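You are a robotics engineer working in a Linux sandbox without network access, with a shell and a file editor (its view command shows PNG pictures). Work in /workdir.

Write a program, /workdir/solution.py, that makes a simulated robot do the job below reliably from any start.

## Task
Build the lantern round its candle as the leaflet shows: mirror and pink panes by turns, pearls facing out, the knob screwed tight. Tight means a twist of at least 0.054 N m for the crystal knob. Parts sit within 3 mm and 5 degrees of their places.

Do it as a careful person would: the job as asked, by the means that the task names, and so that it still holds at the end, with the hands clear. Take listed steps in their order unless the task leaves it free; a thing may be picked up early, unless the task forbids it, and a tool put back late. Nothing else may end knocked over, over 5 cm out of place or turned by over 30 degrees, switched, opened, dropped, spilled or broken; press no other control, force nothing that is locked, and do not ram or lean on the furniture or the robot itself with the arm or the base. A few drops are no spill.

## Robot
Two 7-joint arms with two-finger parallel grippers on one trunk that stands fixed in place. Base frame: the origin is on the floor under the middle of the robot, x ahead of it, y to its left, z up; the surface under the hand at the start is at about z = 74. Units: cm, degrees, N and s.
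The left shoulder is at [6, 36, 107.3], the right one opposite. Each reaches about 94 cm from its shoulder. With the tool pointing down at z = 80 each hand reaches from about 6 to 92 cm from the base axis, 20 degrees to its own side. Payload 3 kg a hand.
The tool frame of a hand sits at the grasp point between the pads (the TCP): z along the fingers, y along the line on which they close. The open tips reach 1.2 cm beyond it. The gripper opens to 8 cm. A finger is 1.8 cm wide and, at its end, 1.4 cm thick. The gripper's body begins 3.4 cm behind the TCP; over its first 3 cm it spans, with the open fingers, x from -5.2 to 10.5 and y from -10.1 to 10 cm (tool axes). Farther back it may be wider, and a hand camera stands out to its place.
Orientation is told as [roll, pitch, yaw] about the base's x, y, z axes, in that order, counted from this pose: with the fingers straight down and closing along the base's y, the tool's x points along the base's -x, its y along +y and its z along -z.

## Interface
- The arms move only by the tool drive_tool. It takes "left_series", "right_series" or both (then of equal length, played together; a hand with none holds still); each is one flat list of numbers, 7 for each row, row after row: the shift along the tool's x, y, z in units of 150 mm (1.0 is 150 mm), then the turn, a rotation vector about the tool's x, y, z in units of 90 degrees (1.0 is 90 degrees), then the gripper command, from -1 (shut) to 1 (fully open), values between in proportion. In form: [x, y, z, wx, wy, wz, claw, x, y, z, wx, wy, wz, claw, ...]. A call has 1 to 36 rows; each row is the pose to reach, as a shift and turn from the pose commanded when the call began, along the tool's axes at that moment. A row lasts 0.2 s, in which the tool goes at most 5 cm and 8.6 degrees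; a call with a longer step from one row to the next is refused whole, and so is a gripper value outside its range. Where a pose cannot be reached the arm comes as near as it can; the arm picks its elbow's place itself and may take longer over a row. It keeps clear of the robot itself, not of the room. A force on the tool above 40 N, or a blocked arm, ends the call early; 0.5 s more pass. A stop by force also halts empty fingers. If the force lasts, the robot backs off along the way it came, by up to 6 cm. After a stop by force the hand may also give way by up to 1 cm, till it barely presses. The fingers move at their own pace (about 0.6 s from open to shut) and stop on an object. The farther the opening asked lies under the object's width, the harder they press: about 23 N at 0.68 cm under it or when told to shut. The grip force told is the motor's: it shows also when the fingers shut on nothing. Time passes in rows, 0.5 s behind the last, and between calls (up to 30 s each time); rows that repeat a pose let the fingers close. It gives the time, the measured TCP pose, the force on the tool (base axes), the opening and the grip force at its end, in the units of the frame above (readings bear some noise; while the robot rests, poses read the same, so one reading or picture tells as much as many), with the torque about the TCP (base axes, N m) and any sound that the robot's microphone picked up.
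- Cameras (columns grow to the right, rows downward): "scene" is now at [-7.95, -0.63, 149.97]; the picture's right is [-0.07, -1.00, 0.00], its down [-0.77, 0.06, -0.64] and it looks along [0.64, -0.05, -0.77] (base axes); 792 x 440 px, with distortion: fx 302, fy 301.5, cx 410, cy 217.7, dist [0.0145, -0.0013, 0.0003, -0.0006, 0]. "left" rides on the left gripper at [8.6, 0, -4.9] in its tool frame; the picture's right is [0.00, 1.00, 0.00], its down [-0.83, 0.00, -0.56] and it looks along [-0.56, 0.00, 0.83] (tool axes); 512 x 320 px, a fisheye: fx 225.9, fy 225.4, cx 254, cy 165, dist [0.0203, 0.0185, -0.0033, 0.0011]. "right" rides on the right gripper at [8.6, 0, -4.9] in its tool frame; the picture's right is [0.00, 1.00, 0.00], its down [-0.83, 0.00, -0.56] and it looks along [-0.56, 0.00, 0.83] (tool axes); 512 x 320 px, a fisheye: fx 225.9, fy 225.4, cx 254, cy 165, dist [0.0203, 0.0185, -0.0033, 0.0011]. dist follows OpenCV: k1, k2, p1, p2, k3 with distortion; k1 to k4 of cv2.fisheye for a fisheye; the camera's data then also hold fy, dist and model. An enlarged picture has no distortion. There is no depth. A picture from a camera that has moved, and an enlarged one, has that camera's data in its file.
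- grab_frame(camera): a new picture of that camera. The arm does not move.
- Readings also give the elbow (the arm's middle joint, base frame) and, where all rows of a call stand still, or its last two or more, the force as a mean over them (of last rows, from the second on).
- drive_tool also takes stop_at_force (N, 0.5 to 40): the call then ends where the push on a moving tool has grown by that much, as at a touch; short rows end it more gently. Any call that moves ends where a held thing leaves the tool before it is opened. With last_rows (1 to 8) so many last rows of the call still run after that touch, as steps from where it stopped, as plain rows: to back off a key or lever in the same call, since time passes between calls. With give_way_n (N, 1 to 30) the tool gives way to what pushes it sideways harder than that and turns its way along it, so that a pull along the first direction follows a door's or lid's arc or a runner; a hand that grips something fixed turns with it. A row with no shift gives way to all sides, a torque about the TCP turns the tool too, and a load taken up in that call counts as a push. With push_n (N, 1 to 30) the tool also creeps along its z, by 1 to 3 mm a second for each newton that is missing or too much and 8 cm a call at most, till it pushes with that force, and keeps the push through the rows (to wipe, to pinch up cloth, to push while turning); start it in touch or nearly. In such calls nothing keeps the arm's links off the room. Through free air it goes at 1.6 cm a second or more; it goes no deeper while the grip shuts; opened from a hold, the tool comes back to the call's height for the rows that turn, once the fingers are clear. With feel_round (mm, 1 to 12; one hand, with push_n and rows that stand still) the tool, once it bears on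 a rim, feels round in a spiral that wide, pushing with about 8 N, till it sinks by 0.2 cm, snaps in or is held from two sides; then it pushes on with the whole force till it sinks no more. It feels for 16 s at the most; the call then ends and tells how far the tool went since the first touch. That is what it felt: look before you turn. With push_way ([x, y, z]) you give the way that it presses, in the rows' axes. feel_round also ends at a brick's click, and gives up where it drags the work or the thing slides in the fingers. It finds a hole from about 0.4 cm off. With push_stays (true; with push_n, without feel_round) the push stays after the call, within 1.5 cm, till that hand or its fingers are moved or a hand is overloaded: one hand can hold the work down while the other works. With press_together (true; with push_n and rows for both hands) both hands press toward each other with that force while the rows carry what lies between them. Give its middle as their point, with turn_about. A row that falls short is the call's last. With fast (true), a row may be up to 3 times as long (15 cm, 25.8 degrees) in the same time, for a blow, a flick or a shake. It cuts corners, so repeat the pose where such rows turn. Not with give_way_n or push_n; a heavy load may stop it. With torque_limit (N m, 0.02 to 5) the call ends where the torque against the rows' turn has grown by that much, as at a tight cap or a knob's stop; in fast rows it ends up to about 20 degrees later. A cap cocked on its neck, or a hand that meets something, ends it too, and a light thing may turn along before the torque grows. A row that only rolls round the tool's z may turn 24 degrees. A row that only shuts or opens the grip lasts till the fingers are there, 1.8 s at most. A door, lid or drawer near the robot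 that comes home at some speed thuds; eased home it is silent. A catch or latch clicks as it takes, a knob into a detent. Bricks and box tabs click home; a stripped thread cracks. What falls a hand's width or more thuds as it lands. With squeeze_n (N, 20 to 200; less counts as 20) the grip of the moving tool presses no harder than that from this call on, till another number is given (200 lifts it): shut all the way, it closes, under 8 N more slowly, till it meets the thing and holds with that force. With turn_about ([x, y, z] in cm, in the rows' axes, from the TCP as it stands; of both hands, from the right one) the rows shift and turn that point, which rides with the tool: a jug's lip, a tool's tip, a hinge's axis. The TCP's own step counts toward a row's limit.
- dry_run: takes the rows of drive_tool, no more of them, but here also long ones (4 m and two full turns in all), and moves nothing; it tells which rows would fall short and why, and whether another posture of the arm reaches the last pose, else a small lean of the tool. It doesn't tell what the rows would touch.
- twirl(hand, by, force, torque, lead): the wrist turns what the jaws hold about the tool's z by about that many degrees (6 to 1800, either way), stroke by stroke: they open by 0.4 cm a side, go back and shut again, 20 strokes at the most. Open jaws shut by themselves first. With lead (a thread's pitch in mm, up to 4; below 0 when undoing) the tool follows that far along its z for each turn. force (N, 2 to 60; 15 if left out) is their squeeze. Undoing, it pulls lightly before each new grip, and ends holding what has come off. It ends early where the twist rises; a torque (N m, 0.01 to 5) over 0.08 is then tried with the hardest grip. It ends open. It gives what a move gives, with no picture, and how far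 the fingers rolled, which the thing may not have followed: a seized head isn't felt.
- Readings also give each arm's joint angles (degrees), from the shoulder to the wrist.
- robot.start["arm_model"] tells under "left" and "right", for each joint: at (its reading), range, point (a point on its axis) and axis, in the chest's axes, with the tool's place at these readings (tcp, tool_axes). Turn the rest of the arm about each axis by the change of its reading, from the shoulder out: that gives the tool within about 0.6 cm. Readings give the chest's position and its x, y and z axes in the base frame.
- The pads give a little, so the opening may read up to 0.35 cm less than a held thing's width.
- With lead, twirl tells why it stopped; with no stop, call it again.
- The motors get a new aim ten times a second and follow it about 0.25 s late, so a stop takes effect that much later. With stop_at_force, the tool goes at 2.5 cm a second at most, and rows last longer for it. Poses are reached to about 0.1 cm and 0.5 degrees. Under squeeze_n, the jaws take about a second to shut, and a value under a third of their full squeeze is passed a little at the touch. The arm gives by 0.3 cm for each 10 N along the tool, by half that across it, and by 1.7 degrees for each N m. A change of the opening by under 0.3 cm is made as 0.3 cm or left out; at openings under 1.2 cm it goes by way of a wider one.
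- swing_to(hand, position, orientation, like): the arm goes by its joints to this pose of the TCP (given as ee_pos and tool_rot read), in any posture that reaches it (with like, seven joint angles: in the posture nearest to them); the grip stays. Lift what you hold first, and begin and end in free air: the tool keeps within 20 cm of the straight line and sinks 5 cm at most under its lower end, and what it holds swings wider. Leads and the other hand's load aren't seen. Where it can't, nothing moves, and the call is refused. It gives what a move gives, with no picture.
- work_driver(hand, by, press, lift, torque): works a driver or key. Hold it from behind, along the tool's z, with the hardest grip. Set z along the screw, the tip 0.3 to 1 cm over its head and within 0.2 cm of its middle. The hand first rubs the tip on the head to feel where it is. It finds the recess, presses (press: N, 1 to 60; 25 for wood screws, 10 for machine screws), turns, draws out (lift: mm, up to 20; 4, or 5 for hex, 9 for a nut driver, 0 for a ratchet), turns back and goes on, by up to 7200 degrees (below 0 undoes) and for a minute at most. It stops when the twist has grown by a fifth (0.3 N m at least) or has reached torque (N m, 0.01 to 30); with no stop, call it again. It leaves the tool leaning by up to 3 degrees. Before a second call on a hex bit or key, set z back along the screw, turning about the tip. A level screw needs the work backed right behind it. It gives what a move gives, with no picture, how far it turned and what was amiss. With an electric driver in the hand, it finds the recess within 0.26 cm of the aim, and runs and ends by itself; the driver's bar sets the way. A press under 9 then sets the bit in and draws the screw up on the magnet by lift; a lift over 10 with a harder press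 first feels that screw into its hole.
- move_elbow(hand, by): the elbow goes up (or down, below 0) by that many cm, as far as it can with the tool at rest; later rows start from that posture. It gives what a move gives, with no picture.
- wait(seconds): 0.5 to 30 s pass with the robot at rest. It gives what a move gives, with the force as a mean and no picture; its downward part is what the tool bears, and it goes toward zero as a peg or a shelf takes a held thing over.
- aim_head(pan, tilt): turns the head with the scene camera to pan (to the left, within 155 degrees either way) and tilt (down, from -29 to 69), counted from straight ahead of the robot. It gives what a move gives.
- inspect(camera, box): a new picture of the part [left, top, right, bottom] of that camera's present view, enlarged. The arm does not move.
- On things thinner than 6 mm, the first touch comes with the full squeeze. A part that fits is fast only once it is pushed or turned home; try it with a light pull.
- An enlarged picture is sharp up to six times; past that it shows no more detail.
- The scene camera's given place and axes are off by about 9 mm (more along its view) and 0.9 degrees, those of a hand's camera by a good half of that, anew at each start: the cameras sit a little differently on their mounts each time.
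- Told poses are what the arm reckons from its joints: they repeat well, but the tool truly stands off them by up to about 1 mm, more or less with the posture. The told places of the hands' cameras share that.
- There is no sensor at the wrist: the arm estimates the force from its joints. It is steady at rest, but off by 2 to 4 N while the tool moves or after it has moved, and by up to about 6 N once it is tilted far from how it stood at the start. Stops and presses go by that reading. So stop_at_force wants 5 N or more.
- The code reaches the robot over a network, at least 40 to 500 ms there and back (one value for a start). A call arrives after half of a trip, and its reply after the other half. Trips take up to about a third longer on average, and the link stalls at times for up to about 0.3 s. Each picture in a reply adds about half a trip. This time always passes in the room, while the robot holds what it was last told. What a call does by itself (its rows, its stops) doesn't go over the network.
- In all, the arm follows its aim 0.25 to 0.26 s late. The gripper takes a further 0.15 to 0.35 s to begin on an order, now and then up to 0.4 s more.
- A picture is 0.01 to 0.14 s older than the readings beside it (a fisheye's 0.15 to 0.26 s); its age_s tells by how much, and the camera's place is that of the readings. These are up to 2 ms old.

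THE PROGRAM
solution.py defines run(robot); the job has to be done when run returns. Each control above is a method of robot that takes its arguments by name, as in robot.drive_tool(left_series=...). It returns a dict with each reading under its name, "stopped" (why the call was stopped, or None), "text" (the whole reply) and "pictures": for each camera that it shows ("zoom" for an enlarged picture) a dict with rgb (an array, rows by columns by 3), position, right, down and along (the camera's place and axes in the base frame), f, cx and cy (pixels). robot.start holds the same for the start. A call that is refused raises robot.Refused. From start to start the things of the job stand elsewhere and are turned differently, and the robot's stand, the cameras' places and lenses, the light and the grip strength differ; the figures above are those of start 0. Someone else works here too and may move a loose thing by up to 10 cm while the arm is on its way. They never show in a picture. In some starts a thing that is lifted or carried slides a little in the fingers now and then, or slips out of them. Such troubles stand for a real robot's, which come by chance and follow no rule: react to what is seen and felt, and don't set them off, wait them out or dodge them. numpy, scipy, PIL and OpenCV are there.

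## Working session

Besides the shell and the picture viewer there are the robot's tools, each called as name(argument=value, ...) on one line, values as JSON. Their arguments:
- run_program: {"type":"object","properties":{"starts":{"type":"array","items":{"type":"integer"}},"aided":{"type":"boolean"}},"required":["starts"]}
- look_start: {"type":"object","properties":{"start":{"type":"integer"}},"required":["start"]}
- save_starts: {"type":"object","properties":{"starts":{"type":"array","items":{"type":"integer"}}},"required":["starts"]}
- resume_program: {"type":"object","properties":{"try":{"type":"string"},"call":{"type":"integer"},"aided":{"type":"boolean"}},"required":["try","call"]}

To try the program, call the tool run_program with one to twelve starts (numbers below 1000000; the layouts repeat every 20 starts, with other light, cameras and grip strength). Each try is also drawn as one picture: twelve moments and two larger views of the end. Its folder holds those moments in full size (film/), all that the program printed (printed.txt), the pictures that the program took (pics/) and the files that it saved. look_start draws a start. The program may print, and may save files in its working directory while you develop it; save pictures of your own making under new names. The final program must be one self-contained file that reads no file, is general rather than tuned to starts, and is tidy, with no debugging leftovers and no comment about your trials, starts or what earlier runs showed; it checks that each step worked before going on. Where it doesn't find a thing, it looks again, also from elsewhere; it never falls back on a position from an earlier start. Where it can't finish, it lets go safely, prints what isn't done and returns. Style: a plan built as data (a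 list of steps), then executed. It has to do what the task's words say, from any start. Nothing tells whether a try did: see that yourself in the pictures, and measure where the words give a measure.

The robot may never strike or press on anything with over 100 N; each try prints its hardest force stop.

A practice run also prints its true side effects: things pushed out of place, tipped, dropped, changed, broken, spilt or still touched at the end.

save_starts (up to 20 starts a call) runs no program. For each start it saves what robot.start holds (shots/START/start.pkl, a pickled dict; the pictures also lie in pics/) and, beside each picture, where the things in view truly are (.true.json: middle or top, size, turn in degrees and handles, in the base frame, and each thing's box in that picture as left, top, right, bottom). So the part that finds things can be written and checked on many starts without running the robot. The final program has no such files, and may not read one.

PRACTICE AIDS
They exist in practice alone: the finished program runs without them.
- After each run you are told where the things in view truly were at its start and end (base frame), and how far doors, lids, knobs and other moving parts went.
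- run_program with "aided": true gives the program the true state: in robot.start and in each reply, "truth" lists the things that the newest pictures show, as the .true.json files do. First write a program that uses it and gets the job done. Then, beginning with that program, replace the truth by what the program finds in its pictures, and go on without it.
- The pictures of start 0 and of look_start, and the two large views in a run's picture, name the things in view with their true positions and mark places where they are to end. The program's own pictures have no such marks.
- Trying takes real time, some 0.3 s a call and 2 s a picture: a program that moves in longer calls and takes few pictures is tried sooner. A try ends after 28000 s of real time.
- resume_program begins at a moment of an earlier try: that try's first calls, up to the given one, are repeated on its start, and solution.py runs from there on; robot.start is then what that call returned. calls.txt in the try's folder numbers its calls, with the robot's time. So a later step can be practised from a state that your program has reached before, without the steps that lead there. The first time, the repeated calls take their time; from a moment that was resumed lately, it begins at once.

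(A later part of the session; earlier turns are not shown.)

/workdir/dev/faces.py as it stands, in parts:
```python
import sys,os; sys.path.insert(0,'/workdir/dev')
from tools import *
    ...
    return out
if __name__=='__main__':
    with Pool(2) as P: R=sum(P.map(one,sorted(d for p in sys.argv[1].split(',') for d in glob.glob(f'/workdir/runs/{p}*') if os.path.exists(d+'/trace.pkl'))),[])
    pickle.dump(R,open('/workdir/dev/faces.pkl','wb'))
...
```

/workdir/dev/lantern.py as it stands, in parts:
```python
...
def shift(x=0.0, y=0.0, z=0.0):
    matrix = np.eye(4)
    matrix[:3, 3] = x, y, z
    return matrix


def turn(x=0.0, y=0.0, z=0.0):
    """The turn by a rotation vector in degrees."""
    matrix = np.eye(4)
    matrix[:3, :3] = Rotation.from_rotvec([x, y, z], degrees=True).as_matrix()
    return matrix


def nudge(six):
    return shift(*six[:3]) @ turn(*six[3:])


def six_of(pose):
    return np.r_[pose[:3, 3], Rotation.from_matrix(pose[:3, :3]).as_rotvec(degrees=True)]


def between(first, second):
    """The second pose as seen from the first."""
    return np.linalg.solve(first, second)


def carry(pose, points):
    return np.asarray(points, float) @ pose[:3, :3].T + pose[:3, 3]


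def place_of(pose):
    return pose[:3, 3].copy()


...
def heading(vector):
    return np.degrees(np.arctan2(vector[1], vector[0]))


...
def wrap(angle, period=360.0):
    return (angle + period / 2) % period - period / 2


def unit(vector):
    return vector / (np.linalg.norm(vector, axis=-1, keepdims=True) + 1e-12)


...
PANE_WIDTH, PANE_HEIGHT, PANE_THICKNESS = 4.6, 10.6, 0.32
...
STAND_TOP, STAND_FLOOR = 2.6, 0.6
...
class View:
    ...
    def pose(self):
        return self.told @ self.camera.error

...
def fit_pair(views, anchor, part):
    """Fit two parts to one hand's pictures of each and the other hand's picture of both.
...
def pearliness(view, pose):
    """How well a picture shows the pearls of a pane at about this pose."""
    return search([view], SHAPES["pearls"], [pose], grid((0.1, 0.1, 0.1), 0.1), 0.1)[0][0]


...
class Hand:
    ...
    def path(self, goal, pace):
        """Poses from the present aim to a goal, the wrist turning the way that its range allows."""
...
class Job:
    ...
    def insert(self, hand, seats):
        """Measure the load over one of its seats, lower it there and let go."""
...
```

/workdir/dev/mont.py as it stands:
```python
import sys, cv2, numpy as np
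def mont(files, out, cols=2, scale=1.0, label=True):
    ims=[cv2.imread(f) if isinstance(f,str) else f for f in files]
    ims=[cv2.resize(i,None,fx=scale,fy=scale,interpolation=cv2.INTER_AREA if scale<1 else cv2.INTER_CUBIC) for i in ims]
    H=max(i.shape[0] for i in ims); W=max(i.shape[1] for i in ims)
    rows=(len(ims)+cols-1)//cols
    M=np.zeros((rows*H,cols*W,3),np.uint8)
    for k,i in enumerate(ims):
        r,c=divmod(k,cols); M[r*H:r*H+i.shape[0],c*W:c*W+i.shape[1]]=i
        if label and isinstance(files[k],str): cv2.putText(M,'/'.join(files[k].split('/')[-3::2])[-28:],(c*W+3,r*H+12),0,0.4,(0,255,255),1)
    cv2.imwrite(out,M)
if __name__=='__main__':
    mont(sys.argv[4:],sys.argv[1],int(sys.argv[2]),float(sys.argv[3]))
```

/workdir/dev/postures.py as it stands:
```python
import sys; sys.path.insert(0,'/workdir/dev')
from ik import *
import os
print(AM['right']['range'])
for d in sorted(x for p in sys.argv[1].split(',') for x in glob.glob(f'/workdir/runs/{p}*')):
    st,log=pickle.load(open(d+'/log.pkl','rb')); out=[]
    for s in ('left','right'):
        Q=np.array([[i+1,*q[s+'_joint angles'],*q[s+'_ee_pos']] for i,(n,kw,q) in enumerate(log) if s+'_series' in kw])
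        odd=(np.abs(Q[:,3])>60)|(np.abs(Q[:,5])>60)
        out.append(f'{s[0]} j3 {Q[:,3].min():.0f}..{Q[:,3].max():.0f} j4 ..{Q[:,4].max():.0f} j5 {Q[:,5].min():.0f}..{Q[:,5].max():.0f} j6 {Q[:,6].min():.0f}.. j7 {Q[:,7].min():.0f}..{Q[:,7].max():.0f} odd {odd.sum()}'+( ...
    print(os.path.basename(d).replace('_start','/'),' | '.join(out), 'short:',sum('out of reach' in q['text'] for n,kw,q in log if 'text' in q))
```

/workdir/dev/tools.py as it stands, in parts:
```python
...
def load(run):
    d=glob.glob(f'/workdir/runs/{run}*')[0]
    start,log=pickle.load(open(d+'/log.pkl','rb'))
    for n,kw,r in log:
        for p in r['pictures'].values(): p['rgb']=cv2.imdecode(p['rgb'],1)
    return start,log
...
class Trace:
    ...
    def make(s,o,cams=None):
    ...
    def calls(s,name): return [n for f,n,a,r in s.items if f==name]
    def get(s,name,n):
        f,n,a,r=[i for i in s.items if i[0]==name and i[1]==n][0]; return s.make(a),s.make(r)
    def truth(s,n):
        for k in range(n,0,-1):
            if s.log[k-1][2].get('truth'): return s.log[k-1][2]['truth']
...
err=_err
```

```bash
cd /workdir; for d in runs/027*; do echo "== $d"; grep -v "^   \[\|^Done" $d/out.txt | cut -c1-200; grep "stopped:" $d/out.txt | grep -v "twist\|torque" | cut -c1-200; done; python3 dev/postures.py 027
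```

```text
== runs/027_start126
  stand the candle in the ring: the right hand did not get to [ 53. -12.  98.]: stopped in row 4 (right hand): the held thing left the tool; the commanded pose is now the measured one
  the candle is not held as it should be
  slide a mirror pane into side 3: the left hand did not get to [51. 39. 87.]: stopped in row 2 (left hand): the held thing left the tool; the commanded pose is now the measured one
  the mirror pane is not held as it should be
  slide a pink pane into side 0: the pink pane slid in the fingers and is back in its slot
  slide a pink pane into side 2: the left hand did not get to [69. 12. 98.]: stopped in row 11 (left hand): the held thing left the tool; the commanded pose is now the measured one
  the pink pane is not held as it should be
  set the knob on the stud: the knob is no longer where it was
   [77] stopped: stopped in row 4 (right hand): the held thing left the tool; the commanded pose is now the measured one
   [214] stopped: stopped in row 2 (left hand): the held thing left the tool; the commanded pose is now the measured one
   [348] stopped: stopped in row 11 (left hand): the held thing left the tool; the commanded pose is now the measured one
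   [379] stopped: stopped in row 8 (left hand): the force on the tool passed its limit at 40 N (the readings are from after the stop); the commanded pose is now the measured one
== runs/027_start140
  set the knob on the stud: the right hand did not get to [ 59. -36.  82.]: it is out of reach
  set the knob on the stud: the right hand did not get to [ 43. -41.  82.]: it is out of reach
  set the knob on the stud: the right hand did not get to [ 43. -41.  82.]: it is out of reach
  set the knob on the stud: the right hand did not get to [ 43. -41.  82.]: it is out of reach
  set the knob on the stud: the right hand did not get to [ 43. -41.  82.]: it is out of reach
  set the knob on the stud: the right hand did not get to [ 43. -41.  82.]: it is out of reach
  set the knob on the stud: the right hand did not get to [ 43. -41.  82.]: it is out of reach
  the right hand did not get to [ 43. -41.  82.]: it is out of reach
Not done: set the knob on the stud; screw the knob tight; take the hands away
== runs/027_start141
PRACTICE 180 [([65.2, -31.4, 76.8], 180)]
== runs/027_start142
PRACTICE 146 [([59.4, -43.6, 76.9], 150)]
== runs/027_start143
  set the knob on the stud: the knob is no longer where it was
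== runs/027_start144
PRACTICE 146 [([56.8, -31.2, 76.9], 150)]
== runs/027_start147
  slide a pink pane into side 0: the pink pane does not hang in the fingers as it should
  slide a pink pane into side 0: the pink pane does not hang in the fingers as it should
  slide a pink pane into side 0: the pink pane stuck 8.9 cm over its place
  slide a pink pane into side 0: the pink pane stuck 3.8 cm over its place
  slide a pink pane into side 0: the pink pane does not hang in the fingers as it should
  slide a pink pane into side 0: the pink pane stuck 5.6 cm over its place
  slide a pink pane into side 0: the pink pane stuck 8.9 cm over its place
Not done: slide a pink pane into side 0; slide a pink pane into side 2; slide a pink pane into side 4; put the roof on; set the knob on the stud; screw the knob tight; take the hands away
== runs/027_start148
PRACTICE 146 [([66.3, -35.7, 76.9], 150)]
== runs/027_start150
PRACTICE 180 [([58.6, -32.9, 76.2], 80)]
== runs/027_start152
PRACTICE 146 [([56.0, -42.3, 76.2], 80)]
== runs/027_start157
PRACTICE 146 [([62.9, -31.0, 76.9], 150)]
== runs/027_start158
PRACTICE 146 [([66.4, -27.7, 76.9], 150)]
[[-164.0, 164.0], [-99.0, 99.0], [-164.0, 164.0], [6.0, 174.0], [-164.0, 164.0], [-33.0, 179.0], [-209.0, 119.0]]
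027/126 l j3 -140..31 j4 ..155 j5 -39..41 j6 18.. j7 -165..85 odd 11@385 | r j3 -31..24 j4 ..146 j5 -23..64 j6 -5.. j7 -141..111 odd 2@393 short: 0
027/140 l j3 -12..44 j4 ..158 j5 -35..38 j6 18.. j7 -165..95 odd 0 | r j3 -28..149 j4 ..160 j5 -133..50 j6 -34.. j7 -123..120 odd 22@370 short: 14
027/141 l j3 -15..36 j4 ..154 j5 -32..34 j6 22.. j7 -153..100 odd 0 | r j3 -142..34 j4 ..158 j5 -31..83 j6 11.. j7 -116..119 odd 23@400 short: 0
027/142 l j3 -13..47 j4 ..158 j5 -31..39 j6 18.. j7 -150..118 odd 0 | r j3 -128..42 j4 ..162 j5 -26..90 j6 10.. j7 -120..119 odd 23@407 short: 0
027/143 l j3 -22..31 j4 ..155 j5 -31..32 j6 23.. j7 -149..104 odd 0 | r j3 -49..26 j4 ..158 j5 -29..62 j6 12.. j7 -209..119 odd 2@466 short: 0
027/144 l j3 -17..45 j4 ..160 j5 -19..33 j6 18.. j7 -169..119 odd 0 | r j3 -141..120 j4 ..164 j5 -29..111 j6 4.. j7 -152..114 odd 92@398 short: 0
027/147 l j3 -11..44 j4 ..172 j5 -30..31 j6 14.. j7 -172..87 odd 0 | r j3 -4..54 j4 ..164 j5 -38..39 j6 12.. j7 -119..78 odd 0 short: 0
027/148 l j3 -15..37 j4 ..147 j5 -32..35 j6 26.. j7 -146..101 odd 0 | r j3 -72..24 j4 ..154 j5 -29..85 j6 7.. j7 -209..119 odd 14@452 short: 0
027/150 l j3 -18..35 j4 ..152 j5 -31..34 j6 23.. j7 -152..100 odd 0 | r j3 -53..23 j4 ..157 j5 -29..84 j6 8.. j7 -209..119 odd 5@462 short: 0
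027/152 l j3 -18..39 j4 ..155 j5 -32..36 j6 21.. j7 -188..104 odd 0 | r j3 -143..38 j4 ..164 j5 -56..66 j6 -0.. j7 -204..106 odd 36@375 short: 0
027/157 l j3 -12..37 j4 ..155 j5 -32..35 j6 22.. j7 -160..100 odd 0 | r j3 -94..27 j4 ..158 j5 -33..89 j6 5.. j7 -209..119 odd 16@450 short: 0
027/158 l j3 -16..36 j4 ..151 j5 -32..34 j6 23.. j7 -157..100 odd 0 | r j3 -68..31 j4 ..151 j5 -29..86 j6 10.. j7 -209..118 odd 14@457 short: 0
```

```bash
cd /workdir; cat > dev/joints.py <<'E'
import pickle,glob,sys,numpy as np
st,log=pickle.load(open(glob.glob(f'/workdir/runs/{sys.argv[1]}*')[0]+'/log.pkl','rb')); s=sys.argv[2]; a,b=map(int,sys.argv[3].split('-'))
f=lambda v:' '.join(f'{x:4.0f}' for x in v)
for i in range(a-1,min(b,len(log))):
    n,kw,q=log[i]
    if s+'_series' in kw or kw.get('hand')==s: print(i+1,n[:5],f"{len(kw.get(s+'_series',()))//7:2d}",f(q[s+'_ee_pos']),'|',f(q[s+'_tool_rot']),'|',f(q[s+'_joint angles']),'|',f(q[s+'_elbow']),f"o {q[s+'_opening']:.1f}",(q.get('stopped') or '')[:50])
E
python3 dev/joints.py 027_start140 right 344-384
```

```text
344 drive 16   38  -27  103 |   -1    3  -14 |   -2  -36   17  157   12   61   20 |   -6  -33  138 o 8.0 
347 drive 13   42  -35  102 |    0   -0   76 |   10  -31   -9  156   -6   55  -70 |   -3  -39  139 o 8.0 
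350 drive 15   39  -37  103 |   -1    2  -32 |  -13  -36   11  158    7   61   24 |   -5  -32  138 o 8.0 
353 drive 13   40  -46  103 |   -0   -0   58 |   -1  -33  -16  156  -10   56  -67 |   -5  -38  138 o 8.0 
356 drive 11   38  -27  101 |   -1    3  -14 |   -1  -34   17  158   11   58   21 |   -5  -33  138 o 8.0 
360 drive 13   42  -35  101 |    0    0   76 |   10  -30   -9  157   -6   52  -70 |   -2  -39  139 o 8.0 
363 drive 13   45  -30  101 |   -0    0  -20 |   -5  -23   14  151    7   51   24 |    1  -34  140 o 8.0 
366 drive 13   49  -38  101 |    0    0   70 |    3  -16   -6  145   -2   50  -71 |    5  -37  140 o 8.0 
369 drive 24   44  -41   99 |    0  -22  -94 |  -41  -27   43  155   -6   47   97 |    3  -26  138 o 8.0 
370 drive  6   43  -41   98 |    0  -28 -135 |  -73  -36   72  144   12   67  119 |    9  -18  134 o 8.0 
371 drive  6   43  -41   82 |   -0  -28 -135 |  -97  -54  108  144   44   54  105 |   17  -10  124 o 4.6 
374 drive  2   43  -41   81 |    0  -28 -136 |  -98  -54  110  144   46   53  106 |   18  -10  123 o 4.6 
375 drive  8   43  -41   77 |    0  -28 -136 | -103  -57  116  142   50   50  105 |   20  -10  122 o 4.6 
376 drive  3   43  -41   77 |   -0  -28 -136 | -103  -57  116  142   49   50  105 |   20  -10  122 o 2.6 
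377 drive  2   43  -41   80 |   -0  -28 -136 |  -99  -55  111  144   46   53  105 |   18  -10  123 o 2.6 
378 drive  1   43  -41   82 |   -0  -28 -136 |  -97  -54  107  144   44   54  105 |   17  -10  124 o 2.6 
379 drive 21   58  -36   82 |   -1  -28   25 | -165  -33  148  133  -77  -32   49 |   29  -34  130 o 2.6 
380 drive  2   58  -36   82 |   -1  -28   25 | -165  -33  148  133  -77  -32   49 |   29  -34  130 o 2.6 
381 drive  9   58  -36   97 |   -1  -28   25 | -164  -15  149  119 -133  -33  106 |   22  -36  136 o 2.6 
382 drive 21   54  -37   93 |   -1  -29  -13 | -109  -36   92  138 -100  -32  118 |   20  -21  133 o 2.6 
383 drive  3   54  -37   94 |   -1  -29  -13 | -108  -37   91  137 -101  -34  120 |   20  -21  133 o 2.6 
384 drive 16   54  -37   94 |   -0  -30  -15 | -107  -36   90  139  -99  -32  118 |   20  -21  133 o 2.6 
```

```bash
cd /workdir; python3 - <<'E'
import sys; sys.path.insert(0,'dev')
from tools import *
T=Trace('027_start147')
print([ (f,n) for f,n,a,r in T.items if f in('read_slot',)][:1])
items=[i for i in T.items if i[0]=='read_slot']
ims=[]
(views,stand,slot)=T.make(items[4][2])
for v in views:
    ims.append(cv2.resize(v.rgb[...,::-1],None,fx=1.3,fy=1.3,interpolation=cv2.INTER_CUBIC))
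for f,n,a,r in items:
    views,stand,slot=T.make(a)
    st=lambda yaw: stand.pose@shift(*slot,STAND_FLOOR)@shift(z=PANE_HEIGHT/2)@turn(z=yaw)
    print(slot,[[round(pearliness(v,st(y)),2) for v in views] for y in (0,180)],[round(between(st(0),v.pose)[1,3]) for v in views])
a,r=T.get('fit_pair',225)
for v in a[0]: ims.append(cv2.resize(v.rgb[...,::-1],None,fx=1.3,fy=1.3,interpolation=cv2.INTER_CUBIC))
mont(ims,'/workdir/m.png',3,1)
E
```

```text
[('read_slot', 119)]
(-4, -6) [[np.float64(0.4), np.float64(0.14), np.float64(0.18)], [np.float64(0.53), np.float64(0.51), np.float64(0.52)]] [18, 6, -12]
(4, -6) [[np.float64(0.45), np.float64(0.17), np.float64(0.04)], [np.float64(0.44), np.float64(0.32), np.float64(0.03)]] [18, 6, -12]
(-4, 0) [[np.float64(0.17), np.float64(0.29), np.float64(0.24)], [np.float64(0.55), np.float64(0.36), np.float64(0.45)]] [12, 0, -18]
(4, 0) [[np.float64(0.23), np.float64(0.42), np.float64(0.06)], [np.float64(0.3), np.float64(0.46), np.float64(0.03)]] [12, 0, -18]
(-4, 6) [[np.float64(0.09), np.float64(0.11), np.float64(0.44)], [np.float64(0.42), np.float64(0.22), np.float64(0.51)]] [6, -6, -24]
(4, 6) [[np.float64(0.12), np.float64(0.07), np.float64(0.06)], [np.float64(0.21), np.float64(0.11), np.float64(0.06)]] [6, -6, -24]
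```

View /workdir/m.png

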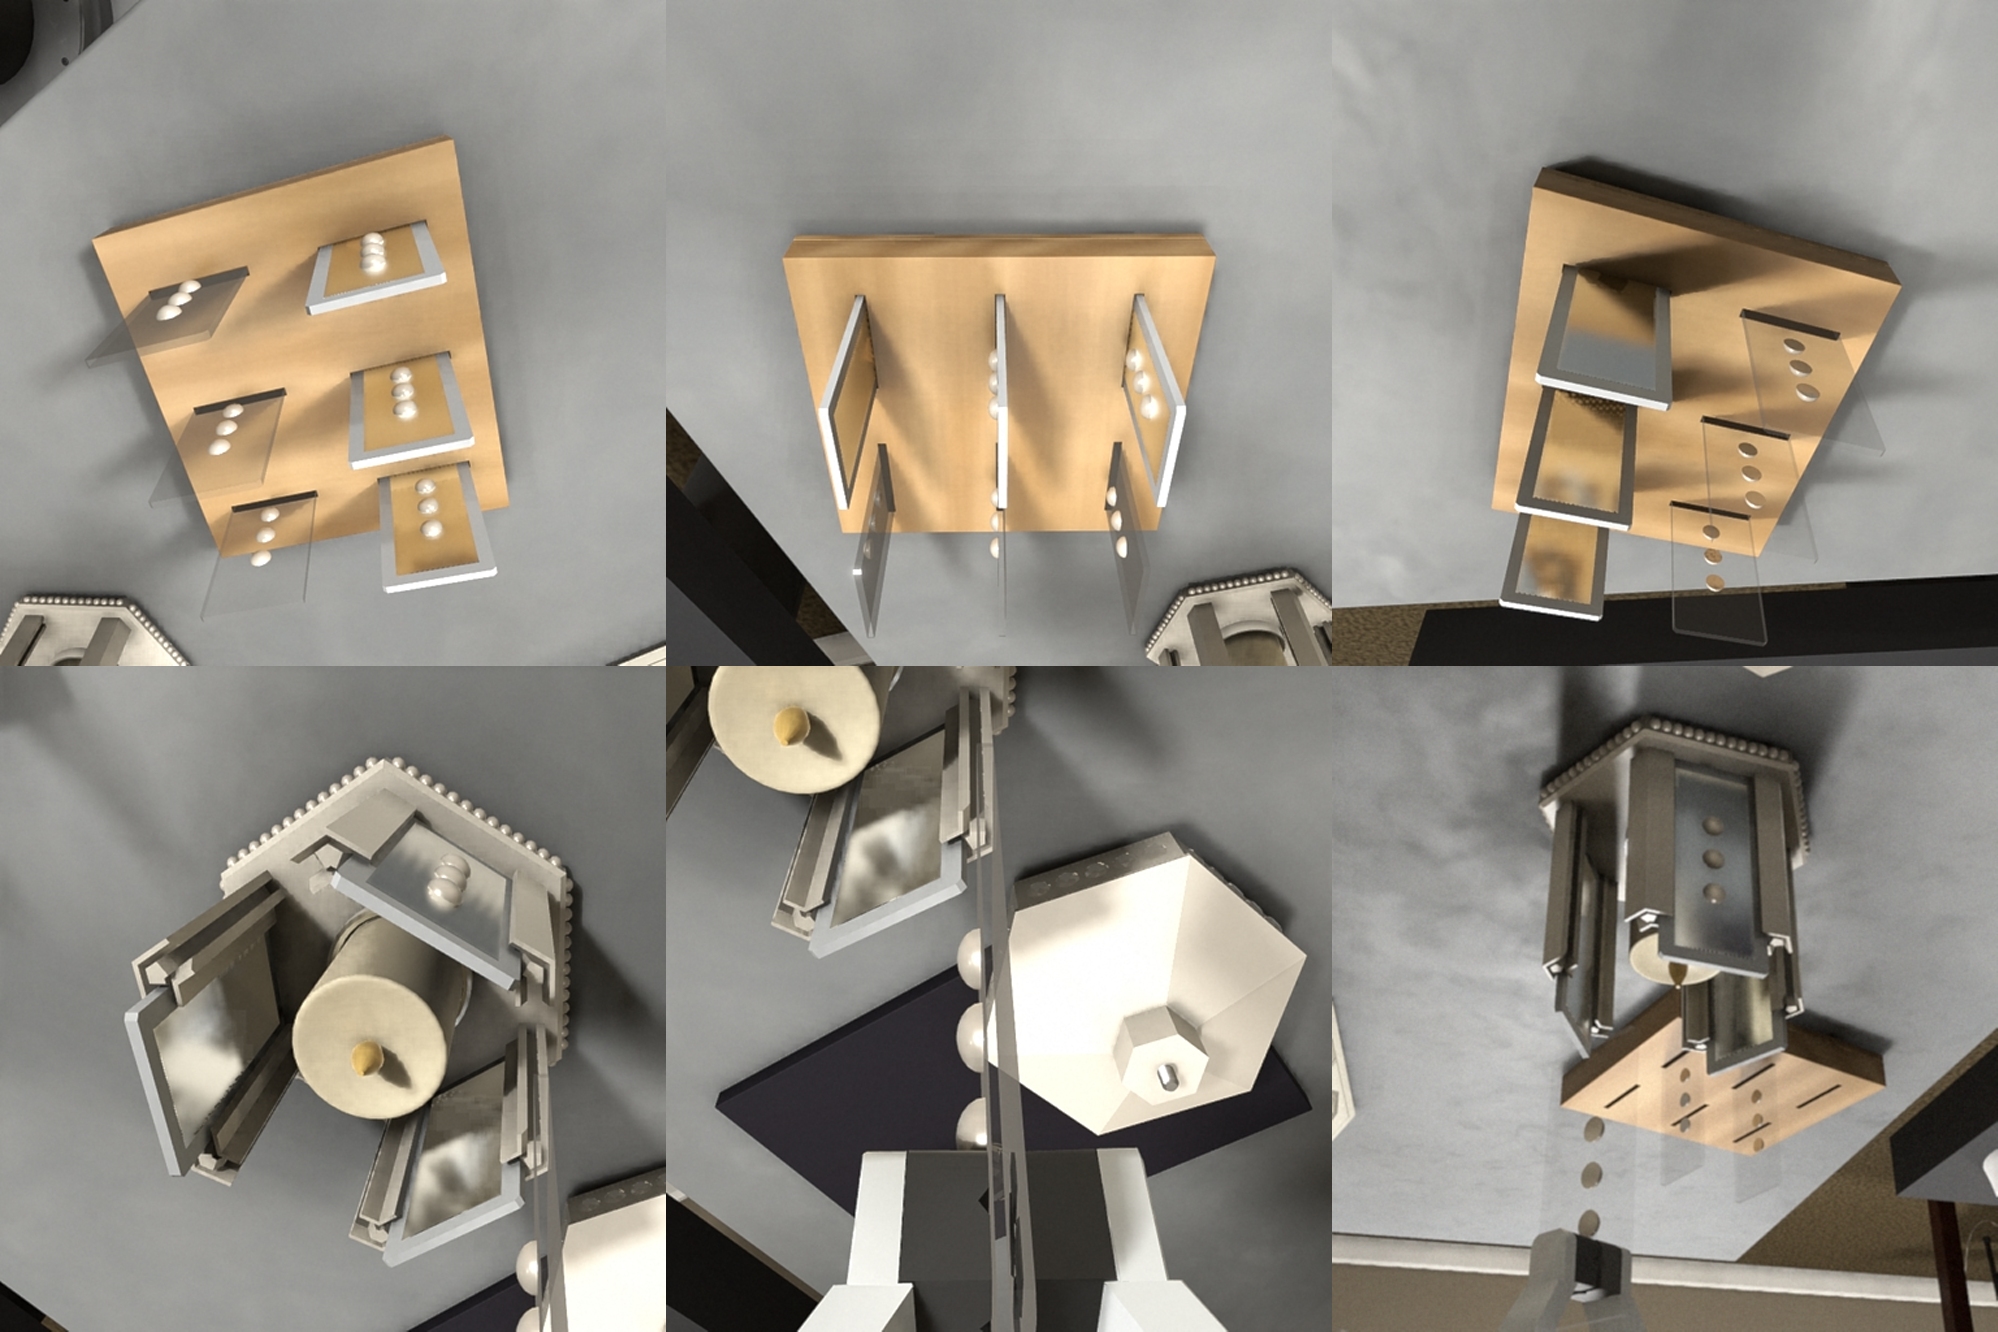

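```bash
cd /workdir; cat > dev/slots.py <<'E'
"""Pearl evidence in the stand for all stored read_slot calls."""
import sys,os; sys.path.insert(0,'/workdir/dev')
from tools import *
from multiprocessing import Pool
def one(d):
    T=Trace(os.path.basename(d)); out=[]; cache={}
    for f,n,a,r in T.items:
        if f!='read_slot': continue
        if n not in cache: cache[n]=T.make(a[:2])
        views,stand=cache[n]; slot=a[2]; tr=T.truth(n)
        if not tr: continue
        at=carry(stand.pose,(*slot,5.9)); kind,yaw=None,0
        for o in tr:
            if o['name'] in('mirror pane','pink pane') and np.linalg.norm(o['centre']-at)<1.0 and o['tilt']<5:
                kind=o['name']; yaw=0 if abs(wrap(o['yaw']-heading(stand.pose[:,0])))<90 else 180
        st=lambda y,l=0: stand.pose@shift(*slot,STAND_FLOOR)@turn(x=l)@shift(z=PANE_HEIGHT/2)@turn(z=y)
        P=np.array([[pearliness(v,st(y)) for v in views] for y in (yaw,yaw+180)])
        Y=np.array([unit(place_of(between(st(yaw),v.pose)))[1] for v in views])
        out.append((os.path.basename(d).replace('_start','/')+f':{n}',slot,kind,P,Y))
    return out
if __name__=='__main__':
    with Pool(2) as Q: R=sum(Q.map(one,sorted(d for p in sys.argv[1].split(',') for d in glob.glob(f'/workdir/runs/{p}*') if os.path.exists(d+'/trace.pkl'))),[])
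    pickle.dump(R,open('/tmp/slots.pkl','wb')); print(len(R))
E
time python3 dev/slots.py 017,021,023,026,027; python3 - <<'E'
import pickle,numpy as np
np.set_printoptions(precision=2,suppress=True,linewidth=170)
R=pickle.load(open('/tmp/slots.pkl','rb'))
def old(P,Y): return P[0,Y.argmin()]-P[1,Y.argmax()]
def mean(P,Y): return (P[0]-P[1]).mean()
def front(P,Y): return (P[0]*(Y<0)).max()-(P[1]*(Y>0)).max()
def wgt(P,Y): return ((P[0]-P[1])*(1-np.abs(Y))).mean()
def frontsum(P,Y): return ((P[0]*(Y<0.05))-(P[1]*(Y>-0.05))).mean()
for kind in('pink pane','mirror pane'):
    for f in (old,mean,front,wgt,frontsum):
        v=sorted((f(r[3],r[4]),r[0],r[1]) for r in R if r[2]==kind)
        print(kind,f.__name__,len(v),np.array([x[0] for x in v[:8]]),np.median([x[0] for x in v]).round(2),v[0][1:])
for kind in('pink pane','mirror pane',None):
    for name,f in (('best',lambda P,Y:max(P[0,Y.argmin()],P[1,Y.argmax()])),('mean',lambda P,Y:P.mean(1).max())):
        v=np.sort([f(r[3],r[4]) for r in R if r[2]==kind]); print(kind,name,len(v),v[:5] if kind else v[-5:],np.median(v).round(2))
E
cat dev/faces.py
```

```text
420
pink pane old 206 [-0.02  0.    0.    0.01  0.01  0.02  0.03  0.03] 0.26 ('027/147:119', (-4, 6))
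pink pane mean 206 [0.06 0.08 0.09 0.09 0.1  0.1  0.1  0.1 ] 0.17 ('023/103:122', (-4, 0))
pink pane front 206 [-0.02  0.    0.    0.01  0.01  0.02  0.03  0.03] 0.27 ('027/147:119', (-4, 6))
pink pane wgt 206 [0.03 0.04 0.05 0.05 0.05 0.05 0.05 0.05] 0.1 ('023/103:122', (-4, 0))
pink pane frontsum 206 [-0.04 -0.04 -0.03 -0.03 -0.03 -0.03 -0.03 -0.03] 0.14 ('027/147:119', (-4, 6))
mirror pane old 196 [0.09 0.13 0.13 0.13 0.14 0.14 0.14 0.15] 0.27 ('023/103:122', (4, -6))
mirror pane mean 196 [-0.05 -0.05 -0.04 -0.04 -0.04 -0.04 -0.04 -0.03] 0.01 ('026/132:124', (4, 0))
mirror pane front 196 [-0.1  -0.1  -0.08 -0.07 -0.07 -0.07 -0.06 -0.05] 0.25 ('026/122:119', (4, 0))
mirror pane wgt 196 [-0.05 -0.04 -0.03 -0.03 -0.03 -0.03 -0.03 -0.03] 0.01 ('017/74:117', (4, 0))
mirror pane frontsum 196 [-0.    0.01  0.01  0.02  0.02  0.02  0.02  0.03] 0.12 ('017/74:138', (4, 6))
pink pane best 206 [0.23 0.24 0.28 0.29 0.3 ] 0.46
pink pane mean 206 [0.2  0.25 0.28 0.28 0.29] 0.42
mirror pane best 196 [0.1  0.15 0.15 0.15 0.16] 0.32
mirror pane mean 196 [0.08 0.1  0.1  0.1  0.11] 0.2
None best 18 [0.06 0.06 0.07 0.08 0.09] 0.04
None mean 18 [0.08 0.08 0.08 0.1  0.11] 0.04
import sys,os; sys.path.insert(0,'/workdir/dev')
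from tools import *
import lantern
from multiprocessing import Pool
def one(d):
    T=Trace(os.path.basename(d)); out=[]
    for f,n,a,r in T.items:
        if f!='fit_pair' or 'pane' not in a[2]['kind'] or a[2]['pose'][2,3]<86: continue
        views,anchor,part=T.make(a); base,p=lantern.fit_pair(views,anchor,part); e=err(p,T.truth(n))
        if e is None: continue
        right=abs(e[1])<90
        ways=[fit(views,[Part(p.kind,p.pose@turn(z=yaw))],base.solids())[0] for yaw in ((0,180) if right else (180,0))]
        out.append((os.path.basename(d).replace('_start','/'),n,p.kind,right,[w.count*(w.share-.5) for w in ways],[(w.share,w.count) for w in ways],p.pose,base.pose,[v.camera.error for v in views]))
    return out
if __name__=='__main__':
    with Pool(2) as P: R=sum(P.map(one,sorted(d for p in sys.argv[1].split(',') for d in glob.glob(f'/workdir/runs/{p}*') if os.path.exists(d+'/trace.pkl'))),[])
    pickle.dump(R,open('/workdir/dev/faces.pkl','wb'))
    for kind in ('mirror pane','pink pane'):
        for right in (True,False):
            D=sorted((r[4][0]-r[4][1],r[0],r[1]) for r in R if r[2]==kind and r[3]==right)
            print(kind,'assumed right' if right else 'assumed wrong',len(D),[f'{a:.0f} {b}:{c}' for a,b,c in D[:6]],np.median([d[0] for d in D]) if D else '')
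real	0m32.651s
user	0m54.893s
sys	0m3.878s
```

```bash
cd /workdir; cat > dev/faces.py <<'E'
import sys,os; sys.path.insert(0,'/workdir/dev')
from tools import *
import lantern
from multiprocessing import Pool
def one(d):
    T=Trace(os.path.basename(d)); out=[]
    for f,n,a,r in T.items:
        if f!='fit_pair' or a[2]['kind'] not in('mirror pane','pink pane') or a[2]['pose'][2,3]<86: continue
        for wrong in (0,1):
            views,anchor,part=T.make(a); e=err(part,T.truth(n))
            if e is None: break
            if (abs(e[1])>90)!=wrong: part=replace(part,pose=part.pose@turn(z=180))
            base,p=lantern.fit_pair(views,anchor,part)
            flat=part.pose@nudge(six_of(between(part.pose,p.pose))*(1,0,1,0,1,0))
            res=[]
            for pose in (p.pose,flat):
                pose=pose@turn(z=180*wrong)
                res.append([[pearliness(v,pose@turn(z=y)) for v in views[1:]] for y in (0,180)])
            Y=np.array([unit(place_of(between(flat@turn(z=180*wrong),v.pose)))[1] for v in views[1:]])
            out.append((os.path.basename(d).replace('_start','/')+f':{n}',p.kind,wrong,np.array(res),Y,p.share,six_of(between(part.pose,p.pose)),err(p,T.truth(n))))
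    return out
if __name__=='__main__':
    with Pool(2) as P: R=sum(P.map(one,sorted(d for p in sys.argv[1].split(',') for d in glob.glob(f'/workdir/runs/{p}*') if os.path.exists(d+'/trace.pkl'))),[])
    pickle.dump(R,open('/tmp/faces.pkl','wb')); print(len(R))
E
time timeout 575 python3 dev/faces.py 026,027,023
```

```text
456
real	7m23.564s
user	13m4.835s
sys	0m3.996s
```

```bash
cd /workdir; python3 - <<'E'
import pickle,numpy as np
np.set_printoptions(precision=2,suppress=True,linewidth=170)
R=pickle.load(open('/tmp/faces.pkl','rb'))
def best(P,Y): return P[0,Y.argmin()]-P[1,Y.argmax()]
def mean(P,Y): return (P[0]-P[1]).mean()
def edge(P,Y): return P[0,0]-P[1,0]
for kind in('pink pane','mirror pane'):
  for wrong in (0,1):
    for k,name in enumerate(('fitted','flat')):
      for f in (best,mean,edge):
        v=sorted((f(r[3][k],r[4]),r[0]) for r in R if r[1]==kind and r[2]==wrong)
        print(kind,'wrong' if wrong else 'right',name,f.__name__,len(v),np.array([x[0] for x in v[:8]]),np.median([x[0] for x in v]).round(2),[x[1] for x in v[:2]])
    S=np.array([r[6] for r in R if r[1]==kind and r[2]==wrong]); print('  moves',np.percentile(np.abs(S),[50,95,100],axis=0).tolist().__repr__()[:0],np.percentile(np.abs(S),[50,95,100],axis=0))
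    print('  share',np.percentile([r[5] for r in R if r[1]==kind and r[2]==wrong],[0,5,50,95]))
E
```

```text
pink pane right fitted best 116 [-0.33 -0.33 -0.29 -0.26 -0.26 -0.25 -0.24 -0.24] 0.13 ['027/143:263', '023/103:259']
pink pane right fitted mean 116 [0.02 0.05 0.05 0.05 0.05 0.05 0.06 0.07] 0.14 ['027/126:408', '023/113:258']
pink pane right fitted edge 116 [-0.08  0.04  0.05  0.06  0.06  0.08  0.08  0.08] 0.18 ['027/126:408', '027/142:293']
pink pane right flat best 116 [-0.36 -0.31 -0.28 -0.26 -0.26 -0.25 -0.24 -0.23] 0.13 ['023/103:259', '027/143:263']
pink pane right flat mean 116 [0.02 0.03 0.05 0.05 0.05 0.05 0.06 0.06] 0.13 ['023/103:259', '027/157:288']
pink pane right flat edge 116 [0.   0.05 0.06 0.06 0.06 0.08 0.09 0.09] 0.16 ['027/126:408', '027/157:288']
  moves  [[0.06 0.05 1.45 0.14 0.15 0.23]
 [0.16 0.14 1.5  0.46 0.74 0.73]
 [0.33 0.17 1.54 0.56 3.3  1.19]]
  share [0.46 0.72 0.84 0.91]
pink pane wrong fitted best 116 [-0.52 -0.43 -0.42 -0.36 -0.36 -0.36 -0.34 -0.34] -0.15 ['023/103:259', '027/143:263']
pink pane wrong fitted mean 116 [-0.33 -0.32 -0.31 -0.3  -0.28 -0.27 -0.24 -0.24] 0.0 ['023/112:247', '027/147:225']
pink pane wrong fitted edge 116 [-0.28 -0.27 -0.26 -0.26 -0.24 -0.23 -0.23 -0.23] 0.08 ['027/147:225', '027/147:271']
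pink pane wrong flat best 116 [-0.4  -0.37 -0.36 -0.36 -0.35 -0.31 -0.31 -0.31] -0.1 ['023/105:231', '023/110:229']
pink pane wrong flat mean 116 [-0.22 -0.19 -0.15 -0.15 -0.13 -0.13 -0.13 -0.12] 0.04 ['023/107:227', '023/110:229']
pink pane wrong flat edge 116 [-0.15 -0.07 -0.06 -0.06 -0.05 -0.05 -0.04 -0.04] 0.11 ['027/126:408', '026/135:253']
  moves  [[ 0.17  0.07  1.25  0.17  0.47  0.26]
 [ 0.42  0.16  1.61  0.57  4.86  1.6 ]
 [ 0.56  0.19  1.76  1.36 12.45  2.58]]
  share [0.39 0.46 0.59 0.77]
mirror pane right fitted best 112 [-0.13 -0.09 -0.07 -0.07 -0.06 -0.05 -0.04 -0.02] 0.32 ['023/104:170', '026/120:171']
mirror pane right fitted mean 112 [-0.13 -0.13 -0.12 -0.1  -0.1  -0.08 -0.08 -0.07] 0.04 ['023/108:138', '027/141:169']
mirror pane right fitted edge 112 [-0.26 -0.24 -0.2  -0.17 -0.16 -0.16 -0.15 -0.12] 0.09 ['023/108:138', '023/108:156']
mirror pane right flat best 112 [-0.16 -0.08 -0.07 -0.05 -0.04 -0.04 -0.04 -0.  ] 0.33 ['026/127:172', '027/158:166']
mirror pane right flat mean 112 [-0.14 -0.09 -0.07 -0.07 -0.07 -0.07 -0.07 -0.07] 0.04 ['027/141:169', '023/113:168']
mirror pane right flat edge 112 [-0.18 -0.14 -0.13 -0.12 -0.12 -0.09 -0.08 -0.08] 0.09 ['027/141:169', '023/108:156']
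  moves  [[0.07 0.06 1.45 0.12 0.09 0.48]
 [0.15 0.12 1.51 0.3  0.34 1.42]
 [0.21 0.22 1.53 0.41 0.51 2.44]]
  share [0.79 0.83 0.91 0.96]
mirror pane wrong fitted best 112 [-0.25 -0.17 -0.15 -0.14 -0.13 -0.09 -0.07 -0.07] 0.28 ['023/106:168', '027/148:167']
mirror pane wrong fitted mean 112 [-0.17 -0.14 -0.12 -0.12 -0.12 -0.12 -0.11 -0.11] 0.03 ['026/127:172', '027/141:169']
mirror pane wrong fitted edge 112 [-0.27 -0.25 -0.25 -0.25 -0.24 -0.23 -0.22 -0.22] 0.07 ['026/127:172', '027/150:139']
mirror pane wrong flat best 112 [-0.18 -0.17 -0.17 -0.08 -0.07 -0.04 -0.04 -0.04] 0.31 ['027/148:167', '026/127:172']
mirror pane wrong flat mean 112 [-0.12 -0.11 -0.09 -0.09 -0.07 -0.07 -0.07 -0.06] 0.04 ['026/127:172', '027/141:169']
mirror pane wrong flat edge 112 [-0.19 -0.18 -0.17 -0.14 -0.12 -0.11 -0.11 -0.09] 0.08 ['026/127:172', '023/108:156']
  moves  [[0.07 0.06 1.45 0.13 0.1  0.58]
 [0.15 0.13 1.52 0.32 0.33 2.28]
 [0.23 0.23 1.6  0.56 0.54 3.61]]
  share [0.61 0.65 0.74 0.88]
```

```bash
cd /workdir; python3 - <<'E'
import pickle,numpy as np
np.set_printoptions(precision=2,suppress=True,linewidth=170)
R=pickle.load(open('/tmp/faces.pkl','rb'))
D={}
for r in R: D.setdefault((r[0],r[1]),{})[r[2]]=r
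for kind in('pink pane','mirror pane'):
    v=sorted((d[0][5]-d[1][5],k[0],d[0][5]) for k,d in D.items() if k[1]==kind and len(d)==2)
    print(kind,'share',len(v),[(round(a,2),b,round(c,2)) for a,b,c in v[:10]],np.median([x[0] for x in v]))
    # own-fit pearliness
    for name,f in (('mean',lambda P:P.mean()),('edge',lambda P:P[0]),('watch',lambda P:P[1])):
        v=sorted((f(d[0][3][0][0])-f(d[1][3][0][1]),k[0]) for k,d in D.items() if k[1]==kind and len(d)==2)
        print(kind,name,[(round(a,2),b) for a,b in v[:6]],np.median([x[0] for x in v]))
E
```

```text
pink pane share 116 [(np.float64(-0.38), '027/126:408', np.float64(0.46)), (np.float64(-0.03), '027/144:257', np.float64(0.73)), (np.float64(0.05), '027/140:259', np.float64(0.75)), (np.float64(0.06), '023/107:257', np.float64(0.79)), (np.float64(0.06), '026/135:283', np.float64(0.86)), (np.float64(0.08), '023/104:258', np.float64(0.89)), (np.float64(0.08), '026/132:258', np.float64(0.9)), (np.float64(0.08), '026/121:293', np.float64(0.84)), (np.float64(0.09), '026/126:261', np.float64(0.87)), (np.float64(0.09), '026/122:260', np.float64(0.86))] 0.23979203194159548
pink pane mean [(np.float64(-0.08), '027/126:408'), (np.float64(-0.0), '027/147:271'), (np.float64(0.01), '027/150:259'), (np.float64(0.02), '027/150:229'), (np.float64(0.03), '027/143:263'), (np.float64(0.03), '023/103:259')] 0.10571140050888062
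pink pane edge [(np.float64(-0.14), '027/126:408'), (np.float64(0.01), '023/109:293'), (np.float64(0.02), '027/147:271'), (np.float64(0.02), '027/150:259'), (np.float64(0.02), '023/102:289'), (np.float64(0.06), '027/143:263')] 0.15920588374137878
pink pane watch [(np.float64(-0.05), '027/126:439'), (np.float64(-0.05), '023/110:229'), (np.float64(-0.04), '027/150:229'), (np.float64(-0.03), '027/126:408'), (np.float64(-0.03), '027/147:271'), (np.float64(-0.02), '027/147:241')] 0.030739590525627136
mirror pane share 112 [(np.float64(0.03), '026/120:171', np.float64(0.91)), (np.float64(0.04), '023/102:170', np.float64(0.9)), (np.float64(0.04), '023/104:170', np.float64(0.9)), (np.float64(0.05), '026/139:175', np.float64(0.94)), (np.float64(0.05), '026/122:168', np.float64(0.93)), (np.float64(0.05), '023/108:138', np.float64(0.79)), (np.float64(0.06), '023/108:147', np.float64(0.92)), (np.float64(0.06), '026/127:141', np.float64(0.87)), (np.float64(0.06), '027/144:169', np.float64(0.91)), (np.float64(0.06), '027/147:166', np.float64(0.95))] 0.15874152540081965
mirror pane mean [(np.float64(-0.17), '027/141:169'), (np.float64(-0.15), '023/108:174'), (np.float64(-0.13), '023/108:138'), (np.float64(-0.11), '023/108:156'), (np.float64(-0.1), '027/141:198'), (np.float64(-0.09), '027/143:140')] 0.035717567825486185
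mirror pane edge [(np.float64(-0.3), '023/108:174'), (np.float64(-0.25), '027/141:169'), (np.float64(-0.25), '023/108:138'), (np.float64(-0.23), '023/108:156'), (np.float64(-0.19), '027/141:198'), (np.float64(-0.19), '027/143:140')] 0.08794262260198593
mirror pane watch [(np.float64(-0.15), '026/127:172'), (np.float64(-0.1), '027/157:167'), (np.float64(-0.1), '026/120:171'), (np.float64(-0.09), '027/141:169'), (np.float64(-0.09), '023/103:170'), (np.float64(-0.09), '026/121:173')] 0.0
```

```bash
cd /workdir; grep -v scan runs/027_start126/out.txt | sed -n '/side 0: the pink/,/side 4/p' | cut -c1-200; python3 dev/joints.py 027_start126 left 340-400;  python3 dev/joints.py 027_start126 right 375-410
```

```text
  slide a pink pane into side 0: the pink pane slid in the fingers and is back in its slot
   [297] identify 1.1s: stand 0.97/440 err -0.03 0.07 0.08 yaw -0.2 tilt 0.0/0
   [307] home_in 0.7s: stand 0.95/660 err -0.02 0.08 0.08 yaw -0.2 tilt 0.0/0
   [307] read_slot 0.0s: (-4, -6) pink pane 0.00/0 err 0.00 0.06 0.08 yaw -0.2 tilt 0.0/0
   [307] read_slot 0.0s: (4, -6) empty
   [307] read_slot 0.0s: (-4, 0) pink pane 0.00/0 err -0.09 0.08 0.08 yaw -0.2 tilt 0.0/0
   [307] read_slot 0.0s: (4, 0) empty
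   [307] read_slot 0.0s: (-4, 6) pink pane 0.00/0 err -0.09 0.11 0.08 yaw -0.2 tilt 0.0/0
   [307] read_slot 0.0s: (4, 6) empty
   [311] home_in 0.3s: stand 1.00/214 err -0.03 0.09 0.08 yaw -0.2 tilt 0.0/0
   [313] feel left x1 short 0.02 (enough 0.30) at [63.09 30.34 83.64] t 507.9
   [324] fit_pair 1.5s: frame 0.85/899 err -0.03 0.08 0.14 yaw 0.1 tilt 0.0/0 | pink pane 0.85/467 err -0.03 0.06 0.16 yaw 0.2 tilt 0.3/0
   [326] feel left x1 short 0.39 (enough 0.60) at [71.03  4.17 84.25] t 531.7
   [336] fit_pair 1.3s: frame 0.84/881 err -0.01 0.09 0.15 yaw 0.1 tilt 0.0/0 | pink pane 0.69/296 err -0.07 0.19 0.09 yaw 0.1 tilt 0.0/0
Done: slide a pink pane into side 0
   [342] home_in 0.3s: stand 1.00/218 err -0.04 0.07 0.08 yaw -0.2 tilt 0.0/0
   [344] feel left x1 short 0.09 (enough 0.30) at [57.13 30.46 83.7 ] t 556.5
   [348] stopped: stopped in row 11 (left hand): the held thing left the tool; the commanded pose is now the measured one
   [348] drive_tool: heard: thud
  slide a pink pane into side 2: the left hand did not get to [69. 12. 98.]: stopped in row 11 (left hand): the held thing left the tool; the commanded pose is now the measured one
  the pink pane is not held as it should be
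   [363] identify 2.1s: fallen pink pane 0.94/268 err -0.09 0.06 0.20 yaw -180.0 tilt 89.2/90
   [375] identify 2.0s: fallen pink pane 0.95/268 err -0.11 0.05 0.26 yaw 179.9 tilt 89.0/90
   [379] stopped: stopped in row 8 (left hand): the force on the tool passed its limit at 40 N (the readings are from after the stop); the commanded pose is now the measured one
   [379] feel left x1 short 0.43 (enough 0.90) at [51.76 15.23 75.26] t 633.0
   [391] home_in 0.4s: pink pane 0.66/401 err -0.00 -0.26 0.19 yaw 179.9 tilt 54.3/126
   [393] feel right x1 short 0.07 (enough 0.30) at [ 45.99  -7.14 114.52] t 662.9
   [408] fit_pair 1.7s: frame 0.77/872 err 0.01 -0.10 0.15 yaw 0.3 tilt 0.0/0 | pink pane 0.84/498 err -0.05 -0.09 0.21 yaw -179.7 tilt 0.1/180
   [410] feel right x1 short 0.63 (enough 0.81) at [69.06 12.29 84.56] t 699.0
   [420] fit_pair 1.5s: frame 0.77/853 err -0.00 -0.08 0.15 yaw 0.2 tilt 0.0/0 | pink pane 0.80/323 err -0.04 -0.13 0.16 yaw -179.7 tilt 0.0/180
Done: slide a pink pane into side 2
   [426] home_in 0.3s: stand 1.00/218 err -0.04 0.07 0.08 yaw -0.3 tilt 0.0/0
   [428] feel left x1 short 0.05 (enough 0.30) at [51.07 30.56 83.61] t 726.5
   [439] fit_pair 1.7s: frame 0.82/872 err -0.02 0.03 0.16 yaw 0.0 tilt 0.0/0 | pink pane 0.82/448 err -0.07 0.03 0.17 yaw 0.3 tilt 0.3/0
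   [441] feel left x1 short 0.43 (enough 0.60) at [63.1   6.51 84.22] t 752.0
   [450] fit_pair 1.5s: frame 0.87/850 err -0.02 0.03 0.17 yaw 0.1 tilt 0.0/0 | pink pane 0.68/299 err -0.03 0.14 0.11 yaw 0.0 tilt 0.0/0
Done: slide a pink pane into side 4
343 drive  2   57   31   87 |   -0    0  -91 |   23   14  -16  134    7   32  -90 |   21   32  136 o 2.5 
344 drive  7   57   30   84 |   -0    0  -91 |   22   19  -15  134   10   28  -92 |   23   31  135 o 2.5 
345 drive  3   57   30   84 |   -0    0  -91 |   22   19  -15  134   10   28  -92 |   23   31  135 o 0.3 
346 drive  2   57   30   87 |   -0    0  -91 |   23   15  -16  135    7   32  -90 |   21   32  136 o 0.3 
347 drive  3   57   30   98 |   -0    0  -91 |   23    1  -17  132    0   48  -85 |   15   35  139 o 0.3 
348 drive 15   66   16   98 |   -0   -0 -172 |   24   20   -7  105    3   55 -156 |   23   29  134 o 0.0 stopped in row 11 (left hand): the held thing left
349 drive  3   66   16   98 |   -0   -0 -172 |   24   20   -7  105    3   55 -156 |   23   29  134 o 1.3 
350 drive  3   66   16  101 |   -0   -0 -172 |   24   18   -6  103    2   59 -156 |   22   30  135 o 1.3 
351 drive 21   61   14  105 |    0   -0  -10 |   38    9  -17  111    3   61   10 |   17   30  137 o 8.0 
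352 drive  5   60   14  106 |    0    0   21 |   39    7  -18  111    2   62   41 |   17   31  138 o 8.0 
355 drive 13   64   23  106 |   -0   -0  -69 |   32    9  -20  109    4   62  -59 |   18   32  137 o 8.0 
358 drive 12   49   15  101 |    0   -0   18 |   38   -7  -12  136   -2   51   46 |   10   35  140 o 8.0 
361 drive 13   54   23  101 |    0    0  -72 |   36   -5  -21  134   -3   51  -55 |   12   36  140 o 8.0 
364 drive 13   49   15  106 |    0    0   18 |   38  -11  -12  132   -3   58   46 |    9   36  140 o 8.0 
367 drive 13   54   23  106 |   -0    0  -72 |   39  -10  -24  130   -4   59  -54 |   10   37  140 o 8.0 
370 drive 13   49   15  101 |    0    0   18 |   36   -7  -10  136   -1   51   45 |   10   35  140 o 8.0 
373 drive 13   54   23  101 |   -0    0  -72 |   39   -6  -24  134   -3   51  -55 |   12   36  140 o 8.0 
376 drive 13   52   15   98 |    0    1   25 |   38   -1  -14  134    0   48   49 |   13   33  139 o 8.0 
377 drive  6   52   15   79 |    0    1   25 |   39   24  -12  135   15   22   38 |   23   25  133 o 6.5 
378 drive  2   52   15   78 |    0    1   25 |   38   26  -12  135   16   21   37 |   24   24  132 o 6.5 
379 drive  8   52   15   75 |    0    1   25 |   36   31   -9  133   18   18   36 |   25   24  130 o 6.5 stopped in row 8 (left hand): the force on the too
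380 drive  3   52   15   75 |    0    1   25 |   36   31   -9  133   18   18   36 |   25   24  130 o 4.5 
381 drive  2   52   15   78 |    0    1   25 |   38   26  -12  135   16   21   37 |   24   24  132 o 4.5 
383 drive  5   52   15   98 |    0    1   25 |   42   -1  -18  134    0   48   49 |   13   33  139 o 4.5 
384 drive 10   42   50  108 |    0    0    0 |   22  -38  -39  145  -24   68   -0 |   -5   46  136 o 4.5 
385 drive 26   46    0  110 |    0  -35  -90 |  102  -26  -62  136    7   34  -57 |   15   45  137 o 4.5 
395 drive  3   46    0  110 |    0  -35  -90 |  102  -26  -62  136    7   34  -57 |   15   45  137 o 5.8 
396 drive  3   46    2  113 |    0  -35  -90 |   96  -30  -57  135    4   39  -55 |   14   47  137 o 5.8 
397 drive  3   46    8  121 |    0  -35  -90 |   86  -39  -49  130   -2   54  -51 |   11   52  135 o 5.8 
398 drive 16   42   50  108 |   -0   -0    0 |   23  -38  -40  145  -25   68   -0 |   -5   47  136 o 8.0 
382 drive 19   42  -50  108 |    0   -0    0 |   -6  -30  -14  146   -8   63  -15 |   -3  -37  139 o 8.0 
386 drive  9   46  -20  123 |   55    0    0 |   19  -30  -15  135   50   74   -8 |   -1  -41  139 o 2.5 
387 drive  3   46  -13  119 |   55    0    0 |   23  -26   -9  139   57   64  -11 |    0  -40  139 o 2.5 
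392 drive  5   46  -10  117 |   54    8   -5 |   24  -24   -6  140   60   60   -2 |    2  -39  140 o 2.5 
393 drive  8   46   -7  115 |   54    8   -5 |   26  -21   -3  140   64   55   -4 |    3  -38  140 o 2.5 
394 drive  3   46   -7  114 |   54    8   -5 |   26  -21   -3  140   64   55   -4 |    3  -38  140 o 0.3 
399 drive 27   67   11   99 |    4    1  152 |   34   55    9   46   -9   83 -112 |   31  -18  119 o 0.3 
400 drive  3   69   12   98 |    0   -0  164 |   33   60   11   39  -10   82 -124 |   31  -17  116 o 0.3 
409 drive  2   69   12   98 |    0   -0  164 |   33   60   11   39  -10   82 -124 |   31  -17  116 o 0.3 
410 drive 28   69   12   85 |    0   -0  164 |   32   66   11   48  -11   67 -123 |   32  -18  113 o 0.3 stopped in row 28 (right hand): the force on the t
```

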